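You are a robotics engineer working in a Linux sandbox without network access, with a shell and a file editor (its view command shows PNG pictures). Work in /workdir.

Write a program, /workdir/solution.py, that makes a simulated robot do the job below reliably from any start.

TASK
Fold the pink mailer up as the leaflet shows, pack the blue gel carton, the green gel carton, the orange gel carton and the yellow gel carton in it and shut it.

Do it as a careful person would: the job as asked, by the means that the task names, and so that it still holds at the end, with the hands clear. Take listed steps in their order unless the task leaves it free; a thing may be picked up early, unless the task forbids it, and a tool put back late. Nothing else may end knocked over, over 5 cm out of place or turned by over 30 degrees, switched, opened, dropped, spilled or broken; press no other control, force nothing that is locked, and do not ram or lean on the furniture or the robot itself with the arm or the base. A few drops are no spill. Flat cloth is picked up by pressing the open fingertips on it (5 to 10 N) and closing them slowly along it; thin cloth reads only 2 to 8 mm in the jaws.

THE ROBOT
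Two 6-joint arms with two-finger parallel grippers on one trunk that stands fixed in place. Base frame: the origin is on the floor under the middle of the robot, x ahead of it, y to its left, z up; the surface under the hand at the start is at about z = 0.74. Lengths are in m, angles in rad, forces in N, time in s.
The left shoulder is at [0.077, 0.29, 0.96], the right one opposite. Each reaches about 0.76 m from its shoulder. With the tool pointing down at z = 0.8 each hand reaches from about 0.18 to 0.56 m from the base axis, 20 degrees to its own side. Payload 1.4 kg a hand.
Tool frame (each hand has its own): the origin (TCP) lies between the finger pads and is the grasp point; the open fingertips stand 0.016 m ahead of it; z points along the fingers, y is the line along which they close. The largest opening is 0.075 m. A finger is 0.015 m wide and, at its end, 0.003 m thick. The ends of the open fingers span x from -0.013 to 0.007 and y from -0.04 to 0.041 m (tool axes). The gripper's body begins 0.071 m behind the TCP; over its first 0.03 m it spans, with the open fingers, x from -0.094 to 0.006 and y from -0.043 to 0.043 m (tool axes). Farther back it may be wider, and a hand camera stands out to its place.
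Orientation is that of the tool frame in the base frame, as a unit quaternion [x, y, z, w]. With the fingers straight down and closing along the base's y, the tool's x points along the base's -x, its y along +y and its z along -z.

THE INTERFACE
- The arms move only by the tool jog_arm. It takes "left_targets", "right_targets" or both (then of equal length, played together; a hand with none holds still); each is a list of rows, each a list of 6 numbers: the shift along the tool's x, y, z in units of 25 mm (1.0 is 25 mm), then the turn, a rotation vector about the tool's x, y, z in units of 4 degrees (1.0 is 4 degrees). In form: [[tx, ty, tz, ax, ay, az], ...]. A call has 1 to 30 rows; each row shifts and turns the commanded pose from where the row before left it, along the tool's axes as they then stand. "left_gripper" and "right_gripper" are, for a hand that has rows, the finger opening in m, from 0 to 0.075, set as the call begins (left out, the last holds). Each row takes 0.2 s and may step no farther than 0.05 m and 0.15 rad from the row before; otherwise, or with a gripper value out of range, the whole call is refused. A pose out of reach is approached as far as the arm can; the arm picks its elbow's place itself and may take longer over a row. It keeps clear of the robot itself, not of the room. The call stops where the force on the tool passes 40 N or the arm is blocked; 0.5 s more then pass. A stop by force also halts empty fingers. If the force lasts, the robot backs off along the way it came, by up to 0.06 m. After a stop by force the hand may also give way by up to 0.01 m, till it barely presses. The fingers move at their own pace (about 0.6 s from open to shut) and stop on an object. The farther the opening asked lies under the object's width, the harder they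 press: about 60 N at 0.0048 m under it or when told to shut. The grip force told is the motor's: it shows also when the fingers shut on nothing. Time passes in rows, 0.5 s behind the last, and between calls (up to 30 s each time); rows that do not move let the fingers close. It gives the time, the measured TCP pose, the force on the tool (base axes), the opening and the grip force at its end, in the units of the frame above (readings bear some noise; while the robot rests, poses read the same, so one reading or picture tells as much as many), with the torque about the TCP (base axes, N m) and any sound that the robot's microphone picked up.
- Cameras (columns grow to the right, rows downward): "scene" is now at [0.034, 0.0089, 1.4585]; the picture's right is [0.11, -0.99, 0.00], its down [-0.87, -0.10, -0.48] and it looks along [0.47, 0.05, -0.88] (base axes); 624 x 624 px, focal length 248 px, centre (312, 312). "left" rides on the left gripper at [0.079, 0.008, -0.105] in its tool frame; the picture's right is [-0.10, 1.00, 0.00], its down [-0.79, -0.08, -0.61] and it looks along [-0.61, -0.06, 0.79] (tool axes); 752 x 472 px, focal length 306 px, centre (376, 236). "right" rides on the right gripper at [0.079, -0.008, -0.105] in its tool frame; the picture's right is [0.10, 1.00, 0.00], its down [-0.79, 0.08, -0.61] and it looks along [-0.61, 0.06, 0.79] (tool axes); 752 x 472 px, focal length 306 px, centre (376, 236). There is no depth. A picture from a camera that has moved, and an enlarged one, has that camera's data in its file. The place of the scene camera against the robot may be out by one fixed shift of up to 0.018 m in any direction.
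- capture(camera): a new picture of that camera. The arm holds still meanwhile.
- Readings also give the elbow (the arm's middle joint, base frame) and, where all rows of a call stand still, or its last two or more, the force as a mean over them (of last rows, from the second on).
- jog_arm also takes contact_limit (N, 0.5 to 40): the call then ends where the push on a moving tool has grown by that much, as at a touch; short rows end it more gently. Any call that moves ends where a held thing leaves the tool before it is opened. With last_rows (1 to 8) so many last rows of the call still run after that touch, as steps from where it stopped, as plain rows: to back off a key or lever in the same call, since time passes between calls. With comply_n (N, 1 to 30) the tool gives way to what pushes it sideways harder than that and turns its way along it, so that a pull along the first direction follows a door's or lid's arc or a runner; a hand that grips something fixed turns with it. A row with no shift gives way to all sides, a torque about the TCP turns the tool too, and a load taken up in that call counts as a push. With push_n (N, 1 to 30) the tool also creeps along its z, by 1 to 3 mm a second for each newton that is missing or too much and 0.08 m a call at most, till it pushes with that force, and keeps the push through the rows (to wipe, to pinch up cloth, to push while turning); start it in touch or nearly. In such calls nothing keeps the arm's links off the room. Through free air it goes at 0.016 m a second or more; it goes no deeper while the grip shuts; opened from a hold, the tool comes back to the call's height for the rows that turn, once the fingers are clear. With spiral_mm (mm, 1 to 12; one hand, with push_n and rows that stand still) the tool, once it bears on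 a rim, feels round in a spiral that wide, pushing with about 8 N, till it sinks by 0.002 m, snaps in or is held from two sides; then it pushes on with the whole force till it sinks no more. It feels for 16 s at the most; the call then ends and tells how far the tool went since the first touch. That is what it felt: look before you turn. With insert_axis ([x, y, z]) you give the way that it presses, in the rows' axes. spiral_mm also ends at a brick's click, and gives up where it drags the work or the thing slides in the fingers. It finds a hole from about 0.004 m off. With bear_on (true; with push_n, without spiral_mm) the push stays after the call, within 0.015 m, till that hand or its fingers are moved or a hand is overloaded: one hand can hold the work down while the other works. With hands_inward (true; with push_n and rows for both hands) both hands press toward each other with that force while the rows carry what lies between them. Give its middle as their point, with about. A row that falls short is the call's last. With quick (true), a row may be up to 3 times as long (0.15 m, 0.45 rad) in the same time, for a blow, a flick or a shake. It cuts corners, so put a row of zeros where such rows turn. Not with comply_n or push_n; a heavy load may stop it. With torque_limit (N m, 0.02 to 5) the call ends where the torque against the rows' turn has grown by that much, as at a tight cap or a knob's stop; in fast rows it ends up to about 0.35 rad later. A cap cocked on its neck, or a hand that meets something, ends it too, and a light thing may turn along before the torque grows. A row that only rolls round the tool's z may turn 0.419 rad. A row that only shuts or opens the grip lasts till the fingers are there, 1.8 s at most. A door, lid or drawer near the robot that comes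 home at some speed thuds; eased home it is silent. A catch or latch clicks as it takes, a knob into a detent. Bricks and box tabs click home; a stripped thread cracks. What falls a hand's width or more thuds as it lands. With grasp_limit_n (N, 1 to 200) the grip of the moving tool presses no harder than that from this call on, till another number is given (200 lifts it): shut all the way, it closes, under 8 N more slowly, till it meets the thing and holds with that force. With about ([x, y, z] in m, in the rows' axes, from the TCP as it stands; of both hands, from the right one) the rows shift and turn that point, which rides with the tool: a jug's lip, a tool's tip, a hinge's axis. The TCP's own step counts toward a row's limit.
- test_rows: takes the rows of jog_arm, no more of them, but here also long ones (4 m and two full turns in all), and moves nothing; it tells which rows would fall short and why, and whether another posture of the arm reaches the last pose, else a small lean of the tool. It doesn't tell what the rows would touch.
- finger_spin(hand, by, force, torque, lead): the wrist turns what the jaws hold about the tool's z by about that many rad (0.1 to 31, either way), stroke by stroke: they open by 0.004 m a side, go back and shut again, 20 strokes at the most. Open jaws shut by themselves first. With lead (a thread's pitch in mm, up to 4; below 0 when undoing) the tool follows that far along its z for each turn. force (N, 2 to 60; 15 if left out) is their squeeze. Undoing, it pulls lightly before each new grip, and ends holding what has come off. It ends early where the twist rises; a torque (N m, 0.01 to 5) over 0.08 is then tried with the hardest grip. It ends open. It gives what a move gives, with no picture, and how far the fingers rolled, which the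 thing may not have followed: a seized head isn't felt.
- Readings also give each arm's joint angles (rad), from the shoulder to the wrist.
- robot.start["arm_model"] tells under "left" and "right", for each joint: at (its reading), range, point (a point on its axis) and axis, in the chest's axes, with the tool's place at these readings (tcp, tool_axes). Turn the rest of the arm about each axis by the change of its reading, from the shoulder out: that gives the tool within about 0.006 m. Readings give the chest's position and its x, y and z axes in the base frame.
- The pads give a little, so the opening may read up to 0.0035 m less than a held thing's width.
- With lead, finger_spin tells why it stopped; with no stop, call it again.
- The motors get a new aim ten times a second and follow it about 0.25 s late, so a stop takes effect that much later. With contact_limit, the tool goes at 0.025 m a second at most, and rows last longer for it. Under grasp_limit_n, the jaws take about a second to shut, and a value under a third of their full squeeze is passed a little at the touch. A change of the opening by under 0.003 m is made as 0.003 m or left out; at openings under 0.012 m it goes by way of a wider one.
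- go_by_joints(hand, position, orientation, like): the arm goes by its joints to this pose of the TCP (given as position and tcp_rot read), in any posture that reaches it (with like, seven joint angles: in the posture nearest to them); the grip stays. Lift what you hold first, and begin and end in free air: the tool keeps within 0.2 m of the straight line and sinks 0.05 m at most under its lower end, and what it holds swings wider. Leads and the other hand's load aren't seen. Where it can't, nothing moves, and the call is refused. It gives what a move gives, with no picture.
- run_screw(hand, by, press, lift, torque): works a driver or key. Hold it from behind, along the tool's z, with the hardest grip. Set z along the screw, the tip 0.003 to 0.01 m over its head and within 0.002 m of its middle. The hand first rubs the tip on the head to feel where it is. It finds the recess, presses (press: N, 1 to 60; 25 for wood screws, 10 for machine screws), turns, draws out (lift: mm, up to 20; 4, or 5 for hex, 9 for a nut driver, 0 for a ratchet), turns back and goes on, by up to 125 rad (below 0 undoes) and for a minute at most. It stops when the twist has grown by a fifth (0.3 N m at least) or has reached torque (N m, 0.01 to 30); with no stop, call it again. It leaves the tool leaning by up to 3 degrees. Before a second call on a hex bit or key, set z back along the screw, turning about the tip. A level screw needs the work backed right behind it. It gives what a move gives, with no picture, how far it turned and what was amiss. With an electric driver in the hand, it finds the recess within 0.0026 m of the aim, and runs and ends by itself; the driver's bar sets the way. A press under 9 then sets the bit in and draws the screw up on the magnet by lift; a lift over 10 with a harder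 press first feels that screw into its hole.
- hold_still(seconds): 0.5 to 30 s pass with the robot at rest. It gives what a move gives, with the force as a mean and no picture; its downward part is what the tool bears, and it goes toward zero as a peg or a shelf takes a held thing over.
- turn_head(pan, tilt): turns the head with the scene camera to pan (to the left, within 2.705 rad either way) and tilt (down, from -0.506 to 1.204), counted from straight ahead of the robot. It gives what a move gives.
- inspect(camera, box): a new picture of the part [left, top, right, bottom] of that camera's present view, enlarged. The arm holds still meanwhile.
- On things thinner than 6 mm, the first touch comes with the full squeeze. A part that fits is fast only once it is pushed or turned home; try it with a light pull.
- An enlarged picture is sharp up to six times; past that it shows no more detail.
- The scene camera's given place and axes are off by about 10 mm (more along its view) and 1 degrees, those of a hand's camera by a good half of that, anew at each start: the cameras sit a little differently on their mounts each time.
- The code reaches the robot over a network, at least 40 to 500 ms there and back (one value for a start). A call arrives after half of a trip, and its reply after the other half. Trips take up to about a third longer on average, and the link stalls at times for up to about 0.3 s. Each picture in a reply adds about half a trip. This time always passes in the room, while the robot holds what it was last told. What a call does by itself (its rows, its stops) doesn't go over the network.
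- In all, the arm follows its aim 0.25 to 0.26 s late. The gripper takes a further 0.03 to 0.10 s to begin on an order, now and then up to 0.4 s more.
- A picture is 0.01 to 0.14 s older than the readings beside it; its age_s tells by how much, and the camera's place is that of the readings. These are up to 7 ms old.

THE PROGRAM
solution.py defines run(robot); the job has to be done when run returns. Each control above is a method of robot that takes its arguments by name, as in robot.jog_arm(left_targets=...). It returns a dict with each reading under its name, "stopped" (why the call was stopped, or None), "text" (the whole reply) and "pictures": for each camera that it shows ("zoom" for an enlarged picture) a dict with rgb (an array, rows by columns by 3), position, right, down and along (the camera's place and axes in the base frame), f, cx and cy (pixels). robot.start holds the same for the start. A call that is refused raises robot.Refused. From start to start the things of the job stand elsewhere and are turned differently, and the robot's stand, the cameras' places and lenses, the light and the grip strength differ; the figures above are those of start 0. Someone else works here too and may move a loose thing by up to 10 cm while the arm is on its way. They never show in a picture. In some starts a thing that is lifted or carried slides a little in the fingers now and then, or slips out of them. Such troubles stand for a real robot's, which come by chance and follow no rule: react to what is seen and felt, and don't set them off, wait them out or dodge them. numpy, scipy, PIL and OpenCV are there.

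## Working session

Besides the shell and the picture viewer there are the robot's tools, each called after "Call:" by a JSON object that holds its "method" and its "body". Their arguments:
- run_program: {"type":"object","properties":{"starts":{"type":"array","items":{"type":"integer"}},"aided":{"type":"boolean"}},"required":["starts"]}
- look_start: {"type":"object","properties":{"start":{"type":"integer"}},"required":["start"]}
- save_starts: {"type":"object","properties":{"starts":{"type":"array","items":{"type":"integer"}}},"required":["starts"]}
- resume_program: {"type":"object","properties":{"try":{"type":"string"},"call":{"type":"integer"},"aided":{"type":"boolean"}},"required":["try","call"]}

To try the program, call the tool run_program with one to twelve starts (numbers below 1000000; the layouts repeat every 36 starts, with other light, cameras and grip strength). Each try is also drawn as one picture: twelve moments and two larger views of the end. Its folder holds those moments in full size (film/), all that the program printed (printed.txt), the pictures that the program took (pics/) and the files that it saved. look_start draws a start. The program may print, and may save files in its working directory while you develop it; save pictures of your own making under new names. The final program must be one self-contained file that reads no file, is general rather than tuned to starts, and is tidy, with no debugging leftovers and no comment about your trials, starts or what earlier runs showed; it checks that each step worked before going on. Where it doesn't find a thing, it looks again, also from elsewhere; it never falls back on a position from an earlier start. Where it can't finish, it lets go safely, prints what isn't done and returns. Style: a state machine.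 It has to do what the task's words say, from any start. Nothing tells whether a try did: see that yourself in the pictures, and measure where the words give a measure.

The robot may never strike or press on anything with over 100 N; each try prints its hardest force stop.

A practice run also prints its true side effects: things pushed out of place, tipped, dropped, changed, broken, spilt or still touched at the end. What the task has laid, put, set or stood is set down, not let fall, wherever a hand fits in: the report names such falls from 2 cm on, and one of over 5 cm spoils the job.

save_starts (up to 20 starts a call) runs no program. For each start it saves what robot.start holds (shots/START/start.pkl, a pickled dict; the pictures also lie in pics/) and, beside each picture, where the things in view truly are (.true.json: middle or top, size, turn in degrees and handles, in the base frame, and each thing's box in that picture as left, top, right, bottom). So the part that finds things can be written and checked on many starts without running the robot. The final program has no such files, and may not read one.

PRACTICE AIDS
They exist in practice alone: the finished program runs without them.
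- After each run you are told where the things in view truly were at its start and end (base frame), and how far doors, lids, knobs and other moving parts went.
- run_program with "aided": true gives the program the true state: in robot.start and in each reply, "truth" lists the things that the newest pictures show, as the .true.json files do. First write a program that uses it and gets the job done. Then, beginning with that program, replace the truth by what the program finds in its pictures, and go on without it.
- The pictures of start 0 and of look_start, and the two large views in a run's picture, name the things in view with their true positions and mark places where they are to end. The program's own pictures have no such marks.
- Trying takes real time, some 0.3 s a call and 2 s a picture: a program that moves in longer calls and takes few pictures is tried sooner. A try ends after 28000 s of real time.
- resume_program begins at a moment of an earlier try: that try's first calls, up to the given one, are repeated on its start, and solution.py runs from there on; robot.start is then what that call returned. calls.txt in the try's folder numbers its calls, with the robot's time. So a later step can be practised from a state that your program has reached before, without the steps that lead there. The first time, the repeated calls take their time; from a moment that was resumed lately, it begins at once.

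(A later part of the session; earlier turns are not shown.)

```bash
cd /workdir && cat dev/ed.py && cat src/00_head.py src/40_motion.py && cat exp/lab.py
```

```text
def sub(p,*pairs):
    p='/workdir/'+p; s=open(p).read()
    for a,b in zip(pairs[::2],pairs[1::2]):
        assert a in s,(p,a); s=s.replace(a,b)
    open(p,'w').write(s)
def cut(p,a,b,new=''):
    p='/workdir/'+p; s=open(p).read(); i=s.index(a); j=s.index(b,i) if b else len(s); open(p,'w').write(s[:i]+new+s[j:])
"""Fold the pink mailer, pack the four gel cartons and shut it.

Lengths are in mm and angles in rad, unless a name or comment says otherwise.
"""
import contextlib
import copy
import re
from collections import Counter, defaultdict, namedtuple

import cv2
import numpy as np
from scipy.ndimage import gaussian_filter1d, minimum_filter1d
from scipy.optimize import least_squares
from scipy.spatial.distance import cdist
from scipy.spatial.transform import Rotation

DEG = np.pi / 180
TABLE = 740.0
UP = np.array([0.0, 0.0, 1.0])


class Trouble(Exception):
    """A step could not be planned or did not work."""


class Impasse(Trouble):
    """There is no use in trying again."""


def turn(vector):
    """Rotation matrices of rotation vectors."""
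    vector = np.asarray(vector, float)
    return Rotation.from_rotvec(vector.reshape(-1, 3)).as_matrix().reshape(vector.shape + (3,))


def turn_vector(matrix):
    """Rotation vectors of rotation matrices."""
    return Rotation.from_matrix(matrix.reshape(-1, 3, 3)).as_rotvec().reshape(matrix.shape[:-1])


def about(axis, angle):
    """Rotation matrices about the x (0), y (1) or z (2) axis."""
    angle = np.asarray(angle, float)
    i, j = (axis + 1) % 3, (axis + 2) % 3
    matrix = np.zeros(angle.shape + (3, 3))
    matrix[..., axis, axis] = 1
    matrix[..., i, i] = matrix[..., j, j] = np.cos(angle)
    matrix[..., j, i] = np.sin(angle)
    matrix[..., i, j] = -np.sin(angle)
    return matrix


def unit(vector):
    vector = np.asarray(vector, float)
    return vector / (np.linalg.norm(vector, axis=-1, keepdims=True) + 1e-12)


def cross(a, b):
    return a[..., [1, 2, 0]] * b[..., [2, 0, 1]] - a[..., [2, 0, 1]] * b[..., [1, 2, 0]]


def tool_axes(z, x):
    """Tool orientation with the fingers along z and the x axis as near to x as can be."""
    z, x = unit(z), np.asarray(x, float)
    x = unit(x - z * (x * z).sum(-1, keepdims=True))
    return np.stack([x, np.cross(z, x), np.broadcast_to(z, x.shape)], -1)


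def apply(matrix, vector):
    return np.einsum('...ij,...j->...i', matrix, vector)
# ---------------------------------------------------------------- moving the arms

FLEX_PER_NM = np.array([0, 0, 0, 0.6, 0.6, 0.6]) * DEG
MOST_BIAS = np.array([0.06, 0.06, 0.06, 0.12, 0.12, 0.08])
STICTION = np.array([0.26, 0.70, 0.44, 0.41, 0.44, 0.40]) * DEG


class Arm:
    """One arm. Postures are true joint angles: the readings corrected by what its camera has shown."""

    def __init__(self, name, side):
        self.name, self.side = name, side
        self.offsets = np.zeros(6)
        self.reading = self.mount = self.command = self.aim = self.load = None
        self.gap = self.opening = 75.0
        self.lean, self.bias = np.zeros(6), np.zeros(6)

    def read(self, reply):
        angles = reply[self.name + '_joint angles']
        self.reading = np.array([-self.side * angles[0], angles[1], angles[3], angles[4],
                                 self.side * (angles[5] - np.pi / 2), -self.side * angles[6]])
        self.gap = 1000 * reply[self.name + '_finger_gap']

    def true(self, reading):
        return reading + self.offsets - FLEX_PER_NM * gravity_load(reading)

    def as_read(self, q):
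        return q - self.offsets + FLEX_PER_NM * gravity_load(q)

    @property
    def q(self):
        return self.true(self.reading)

    @property
    def pose(self):
        return tool_pose(self.q, self.side)

    @property
    def lag(self):
        """From where the fingertips are to where they are meant to be."""
        tcp, axes = tool_pose(self.aim, self.side)
        return tcp + axes @ TIP - self.point()

    def point(self, spot=TIP):
        tcp, axes = self.pose
        return tcp + axes @ spot

    def posture(self, point, axes, spot=TIP):
        """The posture that brings a spot of the tool to a point."""
        return joints_for(point - apply(axes, spot), axes, self.side)

    def balls(self):
        return arm_balls(self.q, self.side, self.gap)

    def camera(self, q):
        """The place and axes of the hand's camera in some postures."""
        tcp, axes = tool_pose(q, self.side)
        return tcp + axes @ self.mount[0], axes @ self.mount[1]

    def commands(self, path, force=None, spot=TIP):
        """Commands that take the soft, sticking joints along a path while a spot of the tool pushes with a force."""
        leans = []
        for step in np.diff(np.vstack([self.aim, path]), axis=0):
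            self.lean = np.clip(self.lean + step / (0.08 * DEG), -1, 1)
            leans.append(self.lean)
        self.aim = path[-1]
        commands = self.as_read(path) + STICTION * np.array(leans) + self.bias
        if force is not None:
            rates = spot_rates(path, self.side, np.reshape(spot, (-1, 1, 3)))
            commands = commands + apply(rates, np.asarray(force, float)) / STIFFNESS
        return commands

    def correct(self):
        """Push harder toward where the arm is meant to be, up to a limit."""
        error = self.aim - self.q
        self.bias = np.clip(self.bias + error - np.clip(error, -0.1 * DEG, 0.1 * DEG), -MOST_BIAS, MOST_BIAS)

    def rows_to(self, commands):
        """Rows of jog_arm that lead from the present command through the given ones."""
        places, axes = tool_pose(np.vstack([self.command, commands]), self.side)
        back = np.swapaxes(axes[:-1], 1, 2)
        return np.c_[apply(back, np.diff(places, axis=0)) / 25, turn_vector(back @ axes[1:]) / (4 * DEG)].tolist()


class Body:
    """Both arms and the link to the robot."""

    def __init__(self, robot):
        self.robot = robot
        self.arms = self.left, self.right = Arm('left', 1), Arm('right', -1)
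        self.heard = ''
        self.log = []  #DBG
        self.take(robot.start)
        for arm in self.arms:
            arm.command, arm.aim = arm.reading, arm.q

    def other(self, arm):
        return self.arms[arm is self.left]

    def take(self, reply):
        self.reply = reply
        self.heard += reply.get('heard') or ''
        for arm in self.arms:
            arm.read(reply)
            self.log.append((arm.name, arm.command, arm.reading, reply['t'], reply.get('stopped')))  #DBG

    def anchor(self, arm, reading):
        """Give the arm an absolute command, so that the rows start from a known pose."""
        tcp, axes = tool_pose(reading, arm.side)
        self.take(self.robot.go_by_joints(hand=arm.name, position=(tcp / 1000).tolist(),
                                          orientation=Rotation.from_matrix(axes).as_quat().tolist()))
        arm.command, arm.aim, arm.lean = reading, arm.true(reading), np.zeros(6)

    def move(self, arm, path, force=None, spot=TIP, **options):
        self.send({arm: arm.commands(np.atleast_2d(path), force, spot)}, **options)

    def wait(self, seconds):
        self.take(self.robot.hold_still(seconds=seconds))

    def settle(self, arm, tolerance=0.7):
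        """Nudge a free arm until its readings are where it is meant to be."""
        for _ in range(4):
            error = arm.aim - arm.q
            if np.linalg.norm(error * JOINT_REACH) < 1.5 * tolerance:
                break
            wrong = abs(error * JOINT_REACH) > tolerance / 2
            lean = np.where(wrong, np.sign(error), arm.lean)
            step = wrong * error + 0.85 * STICTION * (lean - arm.lean)
            arm.lean = lean
            self.send({arm: np.array([arm.command + step] * 2)})

    def send(self, commands, **options):
        """Play joint commands (one a row) for one or both arms."""
        count = max(map(len, commands.values()))
        commands = {arm: rows[np.minimum(np.arange(count), len(rows) - 1)] for arm, rows in commands.items()}
        sizes = np.max([np.linalg.norm(np.reshape(arm.rows_to(rows), (-1, 2, 3)), axis=2).max(1)
                        for arm, rows in commands.items()], axis=0)
        clock = np.r_[0, np.cumsum(np.floor(sizes / 1.8) + 1)]
        ticks = np.arange(1, clock[-1] + 1)
        commands = {arm: np.stack([np.interp(ticks, clock, column) for column in np.vstack([arm.command, rows]).T], 1)
                    for arm, rows in commands.items()}
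        for first in range(0, len(ticks), 30):
            call, parts = dict(options), {arm: rows[first:first + 30] for arm, rows in commands.items()}
            for arm, part in parts.items():
                call[arm.name + '_targets'], call[arm.name + '_gripper'] = arm.rows_to(part), arm.opening / 1000
                arm.command = part[-1]
            self.take(self.robot.jog_arm(**call))
            stopped = self.reply['stopped']
            if stopped and 'left the tool' in stopped and all(arm.load is None for arm in commands):
                row = first + int(re.search(r'row (\d+)', stopped)[1]) - 1
                rest = {arm: commands[arm][row:] if arm in commands else arm.command[None] for arm in self.arms}
                for arm in self.arms:
                    arm.command = arm.reading
                return self.send(rest, **options)
            if stopped or 'short by' in self.reply['text']:
                for arm in self.arms if stopped else commands:
                    arm.command, arm.aim = arm.reading, arm.q
                raise Trouble(f"the arm was stopped: {stopped or self.reply['text']}")


def timed(path, scene, side, gap):
    """Postures along a path, one for each row; the rows are the shorter, the nearer the arm is to something."""
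    fine = np.vstack([path[0]] + [joint_line(a, b, 5.0) for a, b in zip(path, path[1:])])
    step = np.clip(0.5 * minimum_filter1d(scene.room(fine[1:], side, gap, 80.0), 15), 9.0, 40.0)
    places, axes = tool_pose(fine, side)
    turns = np.linalg.norm(turn_vector(np.swapaxes(axes[:-1], 1, 2) @ axes[1:]), axis=1)
    cost = np.maximum(np.linalg.norm(np.diff(places, axis=0), axis=1) / step, turns / np.minimum(0.11, step / 150))
    clock = np.r_[0, np.cumsum(cost + 1e-9)]
    ticks = np.linspace(0, clock[-1], int(clock[-1]) + 2)[1:]
    return np.stack([np.interp(ticks, clock, column) for column in fine.T], 1)


def straight(corners, side, step, turn_step=3 * DEG):
    """Postures, one for each row, that take the fingertips along straight lines through some postures.

    Also gives for each how many corners lie behind it.
    """
    tcp, axes = tool_pose(np.asarray(corners), side)
    tips, turns = tcp + axes @ TIP, turn_vector(np.swapaxes(axes[:-1], 1, 2) @ axes[1:])
    rows = np.maximum(np.linalg.norm(np.diff(tips, axis=0), axis=1) / step, np.linalg.norm(turns, axis=1) / turn_step)
    clock = np.r_[0, np.cumsum(rows + 1e-6)]
    progress = np.interp(np.linspace(0, clock[-1], int(clock[-1]) + 2)[1:], clock, np.arange(len(tips)))
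    k = np.minimum(progress.astype(int), len(turns) - 1)
    share = (progress - k)[:, None]
    axes = axes[k] @ turn(turns[k] * share)
    path = joints_for(tips[k] + share * (tips[k + 1] - tips[k]) - axes @ TIP, axes, side)
    return np.where(np.isnan(path), np.asarray(corners)[k + 1], path), progress


def between(values, progress):
    values = np.asarray(values, float)
    return np.stack([np.interp(progress, np.arange(len(values)), column) for column in values.T], -1)
import pickle,time,traceback
np.set_printoptions(suppress=True,precision=1,linewidth=200)
TRUE_NAMES={'front':'front wall','back':'back wall','tuck':'tuck flap'}
def true_name(n):
    n=TRUE_NAMES.get(n,n).replace('outer','outer wall').replace('inner','inner wall').replace(' top',' wall top').replace(' wing',' lid wing')
    return 'pink mailer '+n
def true_angles(truth):
    T={t['name']:t for t in truth}; ang={n:T[true_name(n)]['now']*DEG for n in PANELS if 'now' in T.get(true_name(n),{})}
    return ang,T
def short(k): return k.replace('left ','L').replace('right ','R').replace(' ear','E').replace('front','F').replace('back','B').replace('outer','o').replace('inner','i').replace('top','t').replace('wing','w')
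def fmt(a): return ' '.join('%s=%.0f'%(short(k),v/DEG) for k,v in a.items())
class Tap:
    def __init__(s,r): s.r=r; s.start=r.start; s.calls=0; s.last=r.start; s.Refused=r.Refused; s.moved=0; s.t=0; s.truth={t['name']:t for t in r.start.get('truth',[])}; s.when={}; s.pics=[]
    def __getattr__(s,k):
        f=getattr(s.r,k)
        def g(**kw):
            s.calls+=1; s.last=f(**kw); s.t=s.last.get('t',s.t)
            if 'left_position' in s.last: s.moved=s.calls
            for t in s.last.get('truth',[]): s.truth[t['name']]=t; s.when[t['name']]=s.calls
            if k in('capture','inspect'): s.pics=s.pics[-5:]+list(s.last['pictures'].values())
            if s.last.get('heard'): LOG('   SOUND',s.last['heard'])
            if s.last.get('stopped'): LOG('   STOP',s.last['stopped'][:200])
            return s.last
        return g
NOTES=[]
def LOG(*a): NOTES.append(' '.join(map(str,a)))
RESUME=None; STOP_AT=None; USE_TRUTH=True
class Lab(Job):
    def __init__(s,robot):
        robot=Tap(robot); s.meta=[]; s.line=''; s.shown={}; saved=None; s.off=np.zeros(2)
        if RESUME:
            saved=pickle.load(open('/workdir/runs/%s/meta.pkl'%RESUME[0],'rb')); robot.start={**saved['start'],**robot.start,'pictures':saved['start']['pictures']}
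        Job.__init__(s,robot); s.hands.note=s.note; s.start={k:v for k,v in robot.start.items()}
        if saved:
            m=[x for x in saved['looks'] if x['call']==RESUME[1]][0]; robot.calls=RESUME[1]
            for arm,(o,mt) in zip(s.body.arms,m['arms']): arm.offsets,arm.mount=o,mt; s.body.anchor(arm,arm.reading)
            s.eyes.camera,s.eyes.wood,s.seated,s.packed,s.off=m['camera'],m['wood'],set(m['seated']),m['packed'],m['off']
            s.tries=Counter({(Step(*k) if isinstance(k,tuple) else k):v for k,v in m['tries']}); s.hands.mailer=Mailer.lying(*m['prior']); s.changing=m['changing']; s.folds=dict(m['before']); s.before=dict(m['before'])
            t=s.table; t.tray=Block(*saved['tray']); t.inside=saved['inside']; t.field=np.repeat(saved['field'],2,0); s.mapped=True
            t.cartons={c:Block(p,CARTON,h) for c,(p,h) in zip(m.get('colours',COLOURS),m['cartons'])}
            def look_round():
                s.look(); s.find_cartons(); return getattr(s,RESUME[2] if len(RESUME)>2 else m['state'])
            s.look_round=look_round
        for name in('bring_in','fold_walls','fold_sides','fold_lid','pack','close'):
            def wrap(f=getattr(s,name),name=name):
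                def g():
                    s.state=name
                    if name==STOP_AT: raise Impasse('stop')
                    return f()
                g.__name__=name; return g
            setattr(s,name,wrap())
        s.state='calibrate'
        if saved:
            for n,a in m['true'].items(): robot.truth.setdefault(true_name(n),dict(name=true_name(n),now=a/DEG))
    def note(s,tag,arm,pic=False):
        r=s.body.reply; tr=(s.robot.capture(camera='scene') if pic and 'truth' in r and DETAIL else r).get('truth',[]); ang,T=true_angles(tr)
        t,R=tool_pose(arm.aim,arm.side); A=about(2,s.mailer.heading); f=lambda v:' '.join('%.0f'%x for x in v@A)
        ch={k:v for k,v in ang.items() if abs(v-s.shown.get(k,0))>1*DEG}; s.shown.update(ch)
        mv=f(np.r_[np.array(T['pink mailer']['centre'][:2])*1000+s.off-s.mailer.place[:2],0])[:-2]+' %.0f'%((T['pink mailer']['yaw']-s.mailer.heading/DEG+180)%360-180) if 'pink mailer' in T else ''
        LOG(f' {tag:8s}{arm.name[0]} c{s.robot.calls} gap {arm.gap:.1f} lag',f(arm.point()-t-R@TIP),'rot',f(turn_vector(arm.pose[1]@R.T)/DEG),'F',f(np.linalg.lstsq(spot_rates(arm.q,arm.side,TIP)/(STICTION*STIFFNESS)[:,None],(arm.command-arm.reading)/STICTION,rcond=None)[0]),'|',fmt(ch),'| mv',mv,s.tabs(ang) if tag[:4] in('seat','sque') else '')
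    def dump(s): open('notes.txt','w').write('\n'.join(NOTES)+'\n')
    def tabs(s,a):
        out=''
        for n in('left ','right '):
            o,t,i=(a.get(n+k,np.nan) for k in('outer','top','inner'))
            if o>1.3: out+=' u%.2f h%.2f'%(108.3-(63*np.sin(o-np.pi/2)+6.8*np.sin(o+t-np.pi/2)+64*np.sin(o+t+i-np.pi/2)),63*np.sin(o)+6.8*np.sin(o+t)+64*np.sin(o+t+i))
        return out
    def note_plan(s,step,plans):
        s.line='%s %s %.1f'%(step,''.join('LR'[p.side<0] for p in plans),plan_cost(plans)); LOG('==',s.line,'t%.0f'%s.robot.t)
        for p in plans:
            t,R=tool_pose(p.q[2],p.side); LOG('   tip',(t+R@TIP-s.mailer.place)@s.mailer.axes,'z',R[:,2]@s.mailer.axes*10,'x',R[:,0]@s.mailer.axes*10)
    def note_check(s,good,bad): LOG('   check',good,bad)
    def note_carton(s,carton,found,colour):
        T=s.robot.truth.get(colour+' gel carton'); d=lambda p,h:'%s %.0f'%(((p-carton.middle)@carton.axes)[:2],((h-carton.heading)/DEG+90)%180-90)
        LOG('   carton',carton.middle,'hand',found and d(found.middle,found.heading),'true',T and d(np.array(T['centre'])*1000+np.r_[s.off,0],T['yaw']*DEG))
    def note_calibration(s):
        cal=s.calibration; res=[]
        for i,(pv,ax,w) in cal.fits.items():
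            (arm,rd,*_),k=cal.shots[i]; cam=arm.camera(arm.true(rd)); m=cal.mailers[k]
            res.append(np.r_[arm.side,pivot_of(*cam)-m.point('base',pv),turn_vector(cam[1]@(m.axes@ax).T)/DEG])
        res=np.array(res); T={t['name']:t for t in s.robot.last.get('truth',[])+s.start.get('truth',[])[:0]}
        tr={t['name']:t for t in s.robot.capture(camera='scene').get('truth',[])} if 'truth' in s.robot.last else {}
        if tr: s.off=s.mailer.place[:2]-np.array(tr['pink mailer']['centre'][:2])*1000
        LOG('CAL',len(cal.fits),'/',len(cal.shots),'off',s.off,[np.sqrt(np.mean(np.square(res[res[:,0]==k,1:]),0)).round(1).tolist() for k in(1,-1)],'camshift',s.eyes.camera[0]-camera_of(s.robot.last['pictures']['scene' if 'scene' in s.robot.last['pictures'] else 'zoom'])[0])
        for a in s.body.arms: LOG('   ',a.offsets/DEG,a.mount[0])
        if tr: LOG('   cartons',[(b.middle[:2]-np.array(tr[c+' gel carton']['centre'][:2])*1000).round().tolist() for c,b in s.table.cartons.items() if c+' gel carton' in tr])
    def follow(s):
        m=s.mailer; t=s.table
        meta=dict(call=s.robot.moved,state=s.state,arms=[(a.offsets,a.mount) for a in s.body.arms],camera=s.eyes.camera,wood=dict(s.eyes.wood),seated=list(s.seated),packed=list(s.packed),off=s.off,
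            tries=[(tuple(k) if isinstance(k,tuple) else k,v) for k,v in s.tries.items()],prior=(*m.place[:2],m.heading,dict(m.angles)),changing=dict(s.changing),hidden=s.eyes.hidden(),line=s.line,
            before=getattr(s,'before',dict(m.angles)),cartons=[(b.middle,b.heading) for b in t.cartons.values()],colours=list(t.cartons))
        s.meta.append(meta); s.robot.pics=[]; tipped=False
        if USE_TRUTH:
            wide=s.eyes.wide(); meta['wide']=s.robot.calls; tr=list(s.robot.truth.values()); ang,T=true_angles(tr); m=m.folded({**s.changing,**ang})
            c=np.array(T['pink mailer']['centre'][:2])*1000+s.off; true=Mailer.lying(*c,T['pink mailer']['yaw']*DEG,m.angles)
            view=s.eyes.close(corners_of(true),30); meta['zoom']=s.robot.calls
            x,_,counts=fit_edges(lambda x:(shifted(true,x),[view]),(3,3,DEG),(5,3,3)); new=shifted(true,x)
            new=new.folded({k:0.0 for k,v in new.angles.items() if abs(v)<1.5*DEG}); extra='fit %s %d/%d'%(x/(1,1,DEG),*counts)
        else:
            if 'truth' in s.start: s.eyes.wide()
            try: new,tipped=Job.follow(s)
            finally:
                meta['files']=[{**p,'rgb':'look%d_%d.png'%(meta['call'],k)} for k,p in enumerate(s.robot.pics)]
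                for p,f in zip(s.robot.pics,meta['files']): cv2.imwrite(f['rgb'],np.asarray(p['rgb'],'u1')[...,::-1])
            meta['zoom']=s.robot.calls; ang,T=true_angles(s.robot.truth.values()); extra='d%.2f'%getattr(s,'trust',0)+' TIPPED'*tipped
            if ang:
                fresh={k:v for k,v in ang.items() if s.robot.when.get(true_name(k),0)>s.robot.moved}; e=dict(zip(JOINTS,joints_of(new.angles)-joints_of({**new.angles,**fresh})))
                e={k:v for k,v in e.items() if abs(v)>4.5*DEG}; extra+=' ERR '*bool(e)+fmt(e)
                if 'pink mailer' in T:
                    d=new.place[:2]-np.array(T['pink mailer']['centre'][:2])*1000-s.off
                    if abs(d).max()>6: extra+=' pos %s'%d.round()
        s.dump()
        meta.update(true=ang,when={n:s.robot.when.get(true_name(n),0) for n in ang},pose=T.get('pink mailer'),result=(*new.place[:2],new.heading,dict(new.angles)))
        ch={k:v for k,v in new.angles.items() if abs(v-meta['before'][k])>2.5*DEG or k in s.changing}; s.before=dict(new.angles); s.shown=dict(new.angles)
        LOG('## c%d'%meta['call'],s.line,'->',fmt(ch),'| (%.0f,%.0f,%.0f)'%(*new.place[:2],pose_of(new)[2]/DEG+90),'moved %.0f'%np.linalg.norm(new.place-s.mailer.place),extra); s.line='(look)'
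        return new,tipped
DETAIL=True
_print=print
def print(*a):
    LOG('!!',*a)
    if not a[0].startswith('Trouble'): _print(*a)
def run(robot):
    t0=time.process_time(); lab=Lab(robot)
    try: lab.run()
    except Exception: print(traceback.format_exc()[-900:])
    import resource
    t=lab.table; _print('t %.0f cpu %.0f mem %.0f'%(lab.robot.t,time.process_time()-t0,resource.getrusage(0).ru_maxrss/1e3)); lab.dump()
    pickle.dump(dict(start=lab.start,looks=lab.meta,tray=t.tray and (t.tray.middle,2*t.tray.half,t.tray.heading),inside=t.inside,field=t.field[::2]),open('meta.pkl','wb'))
```

```bash
cd /workdir && cat src/54_find_things.py; cat dev/g2.py dev/s7.py dev/s1.py
```

```text
# ---------------------------------------------------------------- finding the cartons and mapping the table

COLOURS = ['blue', 'green', 'orange', 'yellow']
CUBE = np.array([(x, y, z) for x in (-1, 1) for y in (-1, 1) for z in (-1, 1)], float)
COMPASS = np.c_[np.cos(np.arange(40) * np.pi / 20), np.sin(np.arange(40) * np.pi / 20)]
TRAY = np.array([290.0, 130.0, 8.0])


def box_corners(block):
    return block.middle + (CUBE * block.half) @ block.axes.T


def wood_colour(views, mailer):
    """The red and the blue of the table round the flat mailer, as one camera shows them."""
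    ring, samples = mailer.point('base', (EDGE_POINT + 20 * EDGE_NORMAL)[EDGE_IS_CUT]), []
    for view in views:
        pixels = view.pixels(ring)
        pixels = pixels[(view.at(view.open, pixels) > 0.99) & (view.at(view.light, pixels) < 5.45)]
        samples.append([view.at(view.red, pixels), view.at(view.blue, pixels)])
    return np.median(np.hstack(samples + [[[0.2] * 9, [-0.33] * 9]]), axis=1)


def colour_mask(view, wood, colour):
    red, blue = view.red - wood[0], view.blue - wood[1]
    return (view.open > 0) & {'blue': (red < -0.5) & (blue > 0.4),
                              'green': (red < -0.55) & (blue < -0.1),
                              'orange': (red > 0.12) & (blue < -0.1) & (red - blue > 0.34),
                              'yellow': (red > -0.42) & (red < -0.03) & (blue < -0.32)}[colour]


def colour_patch(view, wood, colour):
    """The pixels of a colour that lie together as those of one carton do, or None."""
    mask = colour_mask(view, wood, colour)
    pixels = np.argwhere(mask)[:, ::-1].astype(float)
    places = view.on_level(view.place + view.rays(pixels), TABLE + 30)
    scale = np.linalg.norm(places - view.place, axis=1) / view.focal
    solid = grown(mask, -1)[mask] * (scale < 1500 / view.focal) * scale ** 2
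    if solid.sum() < 40:
        return None
    tries = places[solid > 0][::1 + np.count_nonzero(solid) // 60]
    middle = max(tries, key=lambda place: solid @ (np.linalg.norm(places - place, axis=1) < 50))
    parts = cv2.connectedComponents(grown(mask, 1).astype('u1'))[1][mask]
    near = np.linalg.norm(places - middle, axis=1) < 95
    return pixels[near & (np.bincount(parts, near * scale ** 2)[parts] > 15)]


def find_carton(view, wood, colour, level, mailer):
    """A carton that lies on some level, fitted to the hull of its colour; or None."""
    pixels = colour_patch(view, wood, colour)
    if pixels is None or len(pixels) < 8:
        return None
    extents, height = (pixels @ COMPASS.T).max(0) + 0.3, level + CARTON[2] / 2
    middle = view.on_level(view.place + view.rays((pixels.min(0) + pixels.max(0)) / 2), height)
    scale = np.linalg.norm(middle - view.place) / view.focal

    def misses(x):
        corners = np.array([x[0], x[1], height]) + (CUBE * CARTON / 2) @ about(2, x[2] / 40).T
        reach = view.pixels(corners) @ COMPASS.T
        short = (reach.max(0) - extents) * scale
        clear = view.at(view.open, view.pixels(corners)) * (card_depth(mailer, view.place, corners - view.place) > 0.995)
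        return np.where(short > 0, short * (0.1 + 0.6 * clear[reach.argmax(0)]), short)

    best = min((least_squares(misses, [*middle[:2], 40 * heading], loss='cauchy', f_scale=1.5, xtol=1e-4)
                for heading in np.arange(4) * np.pi / 4), key=lambda fit: fit.cost)
    return Block((*best.x[:2], height), CARTON, best.x[2] / 40)


def visible_share(view, mailer, block):
    """How much of a block's top is in sight."""
    points = block.middle + (np.stack(combinations([-0.8, 0, 0.8], [-0.7, 0, 0.7], [1]), 1) * block.half) @ block.axes.T
    return np.mean(view.at(view.open, view.pixels(points)) * (card_depth(mailer, view.place, points - view.place) > 1))


def tray_under(cartons):
    """The board on which the row of cartons lies at first."""
    middles = np.array([carton.middle[:2] for carton in cartons])
    along = np.linalg.svd(middles - middles.mean(0))[2][0]
    return Block((*middles.mean(0), TABLE + TRAY[2] / 2), TRAY, np.arctan2(along[1], along[0]))


class Table:
    """How far the table goes and what stands on it. Whatever hides it is taken to be as high as the view allows."""

    TOPS, LAYER = [15.0, 40.0, 70.0, 110.0, 160.0, 220.0, 300.0], 6.0

    def __init__(self):
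        self.tray, self.cartons = None, {}
        self.inside = np.full(Ground.SHAPE, 1e3)
        self.field = np.full((70,) + Ground.SHAPE, 1e3, 'f2')

    @property
    def blocks(self):
        return [block for block in (self.tray, *self.cartons.values()) if block]

    def holding(self, cartons):
        """The same table with other cartons on it."""
        table = copy.copy(self)
        table.cartons = cartons
        return table

    def survey(self, view, wood, mailer):
        red, blue, light, clear = view.from_above(view.red, view.blue, view.light, view.open)
        card = grown(Ground.fill(view.on_level(corners_of(mailer))), 3)
        known = card | grown(Ground.fill([view.on_level(box_corners(block)) for block in self.blocks]), 3)
        alike = (abs(red - wood[0]) < 0.15) & (abs(blue - wood[1]) < 0.12)
        glaring = (light > 5.35) & (blue < wood[1] + 0.3)
        even = np.hypot(*np.gradient(cv2.GaussianBlur(light, (0, 0), 0.7))) < 0.036
        wooden, seen = (alike | glaring) & even & (clear > 0.99), grown(np.pad(clear[1:-1, 1:-1] > 0.99, 1), -4)
        bare = grown(grown(wooden | card, -2), 2) & ~self.floor(grown(grown(wooden & ~card, -2), 2), seen & ~grown(known, 3))
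        parts = cv2.connectedComponents(bare.astype('u1'), connectivity=4)[1]
        bare = grown(parts == np.bincount(parts[card]).argmax(), 2)
        top = Ground.fill([Ground.POINTS[bare & ~grown(card, 2)]]) > 0
        self.inside = self.spread(~top) - self.spread(top)
        walls = self.wall_room(top, bare & seen)
        bare |= grown(grown(alike, -3), 4)
        heights = self.heights(view, ~grown(grown(bare | known | (clear < 0.99), 3), -3), self.inside > 14)
        spreads = [self.spread(heights > low) for low in [0.0] + self.TOPS[:-1]]
        for layer in range(len(self.field)):
            self.field[layer] = np.min([walls] + [np.hypot(spread, max(layer * self.LAYER - top, 0))
                                                  for spread, top in zip(spreads, self.TOPS)], axis=0)
        self.dbg = bare, top, heights  #DBG

    @staticmethod
    def floor(wooden, seen):
        """The cells before the table's front edge: the longest straight rim that the largest patch of wood turns to the robot."""
        parts = cv2.connectedComponents(wooden.astype('u1'), connectivity=4)[1]
        main = parts == 1 + np.bincount(parts.ravel(), minlength=2)[1:].argmax()
        cells, rim, best = Ground.POINTS[main][::7], Ground.POINTS[main & ~grown(main, -1) & seen], (35, UP, np.inf)
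        for normal in about(2, np.arange(110, 250, 0.5) * DEG)[:, :, 0] if len(rim) else ():
            lines = np.percentile(cells @ normal, 85) + np.arange(0, 200, 2.0)
            lengths = np.exp(-((rim @ normal - lines[:, None]) / 4) ** 2).sum(1)
            best = max(best, (lengths.max(), normal, lines[lengths.argmax()]), key=lambda line: line[0])
        return Ground.POINTS @ best[1] > best[2] + 4

    @staticmethod
    def wall_room(top, bare):
        """The distance of each cell from those edges of the table that face away from the robot; walls may stand there."""
        rim = top & ~grown(top, -2)
        outline, edges, options = Ground.POINTS[rim], Ground.POINTS[rim & bare], []
        for angle in np.arange(0, 90, 0.5) * DEG:
            normals = about(2, angle + np.arange(4) * np.pi / 2)[:, :, 0]
            offsets = (outline @ normals.T).max(0)
            options.append((np.exp(-((edges @ normals.T - offsets + 4) / 7) ** 2).sum(), normals, offsets))
        room = np.full(Ground.SHAPE, 1e3)
        for normal, offset in zip(*max(options, key=lambda option: option[0])[1:]):
            if min(offset - arm_base(side) @ normal for side in SIDES) > 300:
                room = np.minimum(room, offset - Ground.POINTS @ normal)
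        return room

    @staticmethod
    def spread(mask):
        """The distance of each cell from a mask."""
        return np.minimum(Ground.CELL * cv2.distanceTransform((~mask).astype('u1'), cv2.DIST_L2, 5), 1e3)

    @staticmethod
    def heights(view, taken, top):
        """For each taken cell that lies on or behind the table, the height of the ray that ends where the free ones begin.

        No thing is taken to be over 150 high at its very rim.
        """
        foot, drop = view.place * (1, 1, 0), view.place[2] - TABLE
        heights, behind, going = np.zeros(Ground.SHAPE), top.copy(), taken.copy()
        for share in np.linspace(0.99, 0.55, 45):
            behind |= Ground.at(top, foot + (Ground.POINTS - foot) * share)
            heights[going] = drop * (1 - share)
            going &= Ground.at(taken, foot + (Ground.POINTS - foot) / share)
        return np.minimum(heights, 150 + 1.5 * Table.spread(~taken)) * behind

    def room(self, balls):
        layer = np.clip((balls[..., 2] - TABLE) / self.LAYER, 0, len(self.field) - 1).astype(int)
        room = self.field[(layer, *Ground.index(balls))] - balls[..., 3]
        for block in self.blocks:
            room = np.minimum(room, block.room(balls))
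        return room

    def support(self, points):
        """How far some points lie inside the table's edge."""
        return Ground.at(self.inside, points)
from g0 import *
PARK=np.vstack([arm_balls(PARKED*(s,1,1,1,1,1),s,75) for s in(1,-1)])+(0,0,0,10)
def world(n,verbose=False):
    T=things(n); t=T['pink mailer']
    if n in NS: P=pics(n); v=View(P[0],camera_of(P[0]),PARK); z=View(P[1],camera_of(P[1]),PARK); z2=View(P[2],camera_of(P[2]),PARK)
    else: z=z2=v=startview(n)[0]
    m=Mailer.lying(t['centre'][0]*1000,t['centre'][1]*1000,t['yaw']*DEG)
    _,z,_,c=fit_camera(m,z,(20,DEG),(30,20,12,8,5,3,3) if n in NS else (12,8,5,3,3)); v=v.seen_from(z.place,z.axes); z2=z2.seen_from(z.place,z.axes)
    wood=wood_colour([v],m); out=''; cs=[]
    for col in COLOURS:
        tt=T.get(col+' gel carton')
        if not tt: continue
        cs.append(Block(np.array(tt['centre'])*1000,CARTON,tt['yaw']*DEG))
        for vv in (v,z2) if verbose else ():
            r=find_carton(vv,wood,col,TABLE+8,m)
            out+=' none' if not r else ' (%.0f,%.0f,%.0f°;%.1f)'%(*(r[0].middle-cs[-1].middle)[:2],(r[0].heading/DEG-tt['yaw']+90)%180-90,r[1])
    if verbose: print(n,wood.round(2).tolist(),out)
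    S=Table(); S.tray=tray=tray_under(cs); S.cartons=dict(zip(COLOURS,cs)); S.survey(v,wood,m); return v,m,cs,tray,S
if __name__=='__main__':
  ims=[]
  for n in NS:
    v,m,cs,tray,S=world(n); px=v.pixels(Ground.POINTS); bare,top,h=S.dbg
    im=np.dstack([v.at(v.rgb[:,:,k],px) for k in(2,1,0)])
    im[h>0]=im[h>0]*.4+np.c_[0*h[h>0],255-h[h>0]*.8,h[h>0]*.8]*.6
    im[top^grown(top,-1)]=(255,0,0); im[bare^grown(bare,-1)]=(255,255,0); t=Ground.fill([box_corners(tray)])>0; im[t^grown(t,-1)]=(255,0,255)
    ims.append(im[25:265,45:405][::-1,::-1].clip(0,255).astype('u1'))
  cv2.imwrite('/workdir/pics/a.png',np.vstack([np.hstack(ims[i:i+5]) for i in(0,5)]))
from g2 import *
ims=[]
for n in eval(sys.argv[1]):
    v,m,cs,tray,S=world(n); px=v.pixels(Ground.POINTS); bare,top,h=S.dbg
    im=np.dstack([v.at(v.rgb[:,:,k].astype('f4'),px) for k in(2,1,0)])
    im[h>0]=im[h>0]*.6+np.c_[0*h[h>0],255-h[h>0]*.8,h[h>0]*.8]*.4
    im[bare^grown(bare,-1)]=(255,255,0); im[top^grown(top,-1)]=(255,0,0)
    im=im[25:265,45:405][::-1,::-1].clip(0,255).astype('u1').copy(); cv2.putText(im,str(n),(5,235),0,.7,(255,255,255),2)
    ims.append(cv2.resize(im,(270,180),interpolation=cv2.INTER_AREA))
cv2.imwrite('/tmp/a.png',np.vstack([np.hstack(ims[i:i+6]) for i in range(0,len(ims),6)]))
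"offline: the whole folding sequence with nominal outcomes"
from g2 import *
CACHE={}
def opts(st,A):
    k=(st,tuple(round(v/DEG) for v in A.values()))
    if k not in CACHE: CACHE[k]=st.choices(A)
    return CACHE[k]
AB={'pry front':'pF','fold front':'fF','pry ear':'pE','raise back':'rB','fold back':'fB','pry side':'pS','fold ear':'E','lift side':'L','curl side':'C','roll first side':'R1','roll side':'R2','fold tuck':'T','fold wing':'W','close':'CL'}
def sim(n,until=None):
    v,m,cs,tray,S=world(n); tries=Counter(); seated=set(); out='%d (%.0f,%.0f,%.0f)'%(n,*m.place[:2],m.heading/DEG+90); t0=time.time(); drags=0
    flat,raised=m.angles,{**m.angles,**Step('pry front').outcome()}; pry,fold=opts(Step('pry front'),flat),opts(Step('fold front'),raised)
    def cost_at(mailer):
        cost=plan_cost(best_plans(pry,mailer,S))
        return cost if cost>POOR_PLAN else max(cost,plan_cost(best_plans(fold,mailer.folded(raised),S)))
    for k in range(MOST_DRAGS):
        c0=cost_at(m)+(pose_distance(pose_of(m),HOME)>220 and not k)
        if c0<=GOOD_PLAN*(1+k/2): break
        r=Route(m,S,True); cell,c=r.find_place(cost_at)
        if not c<c0-.15: break
        try: dr=r.drag(cell)
        except Trouble: out+=' NOTOW to %s'%(POSES[cell]/(1,1,DEG)+(0,0,90)); break
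        m=dr[1]; out+=' ~(%.0f,%.0f,%.0f)'%(*m.place[:2],m.heading/DEG+90)
    while True:
        d={k:a/DEG for k,a in m.angles.items()}
        steps=wall_steps(d,tries,False) or side_steps(d,tries,seated) or lid_steps(d,tries)
        if not steps or steps[0].kind==until: break
        ps=[(st,best_plans(opts(st,m.angles),m,S)) for st in steps]; st,p=min(ps,key=lambda x:plan_cost(x[1]))
        if plan_cost(p)>GOOD_PLAN*len(p or [1]):
            r=Route(m,S,True); t=time.time(); cell,c=r.find_place(lambda mm:plan_cost(best_plans([o for st2 in steps[:2] for o in opts(st2,m.angles)],mm,S))); dt=time.time()-t
            if c<plan_cost(p)-0.15:
                try: dr=r.drag(cell); drags+=1
                except Trouble: dr=None
                if not dr or drags>12: out+=' NODRAG to %s'%(POSES[cell]/(1,1,DEG)+(0,0,90)); break
                m=dr[1]; out+=' >(%.0f,%.0f,%.0f)%s%s'%(*m.place[:2],m.heading/DEG+90,'',''); continue
            if not p: out+=' FAIL '+str(st); break
        out+=' %s%s'%(AB[st.kind],' rl'[st.side].strip())+('' if plan_cost(p)<.35*len(p) else '[%.1f]'%plan_cost(p))
        m=m.folded(st.outcome()); tries[st]+=1
        if st.kind=='fold back': m=m.folded({'front':80*DEG,'back':77*DEG,st.name:0.0}); tries[Step('fold front')]=3
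        if 'roll' in st.kind: seated.add(st.side)
    print(out,'cpu %.0f'%(time.time()-t0),flush=True); return m,S
if __name__=='__main__':
    for n in eval(sys.argv[1]): sim(n,*sys.argv[2:])
```

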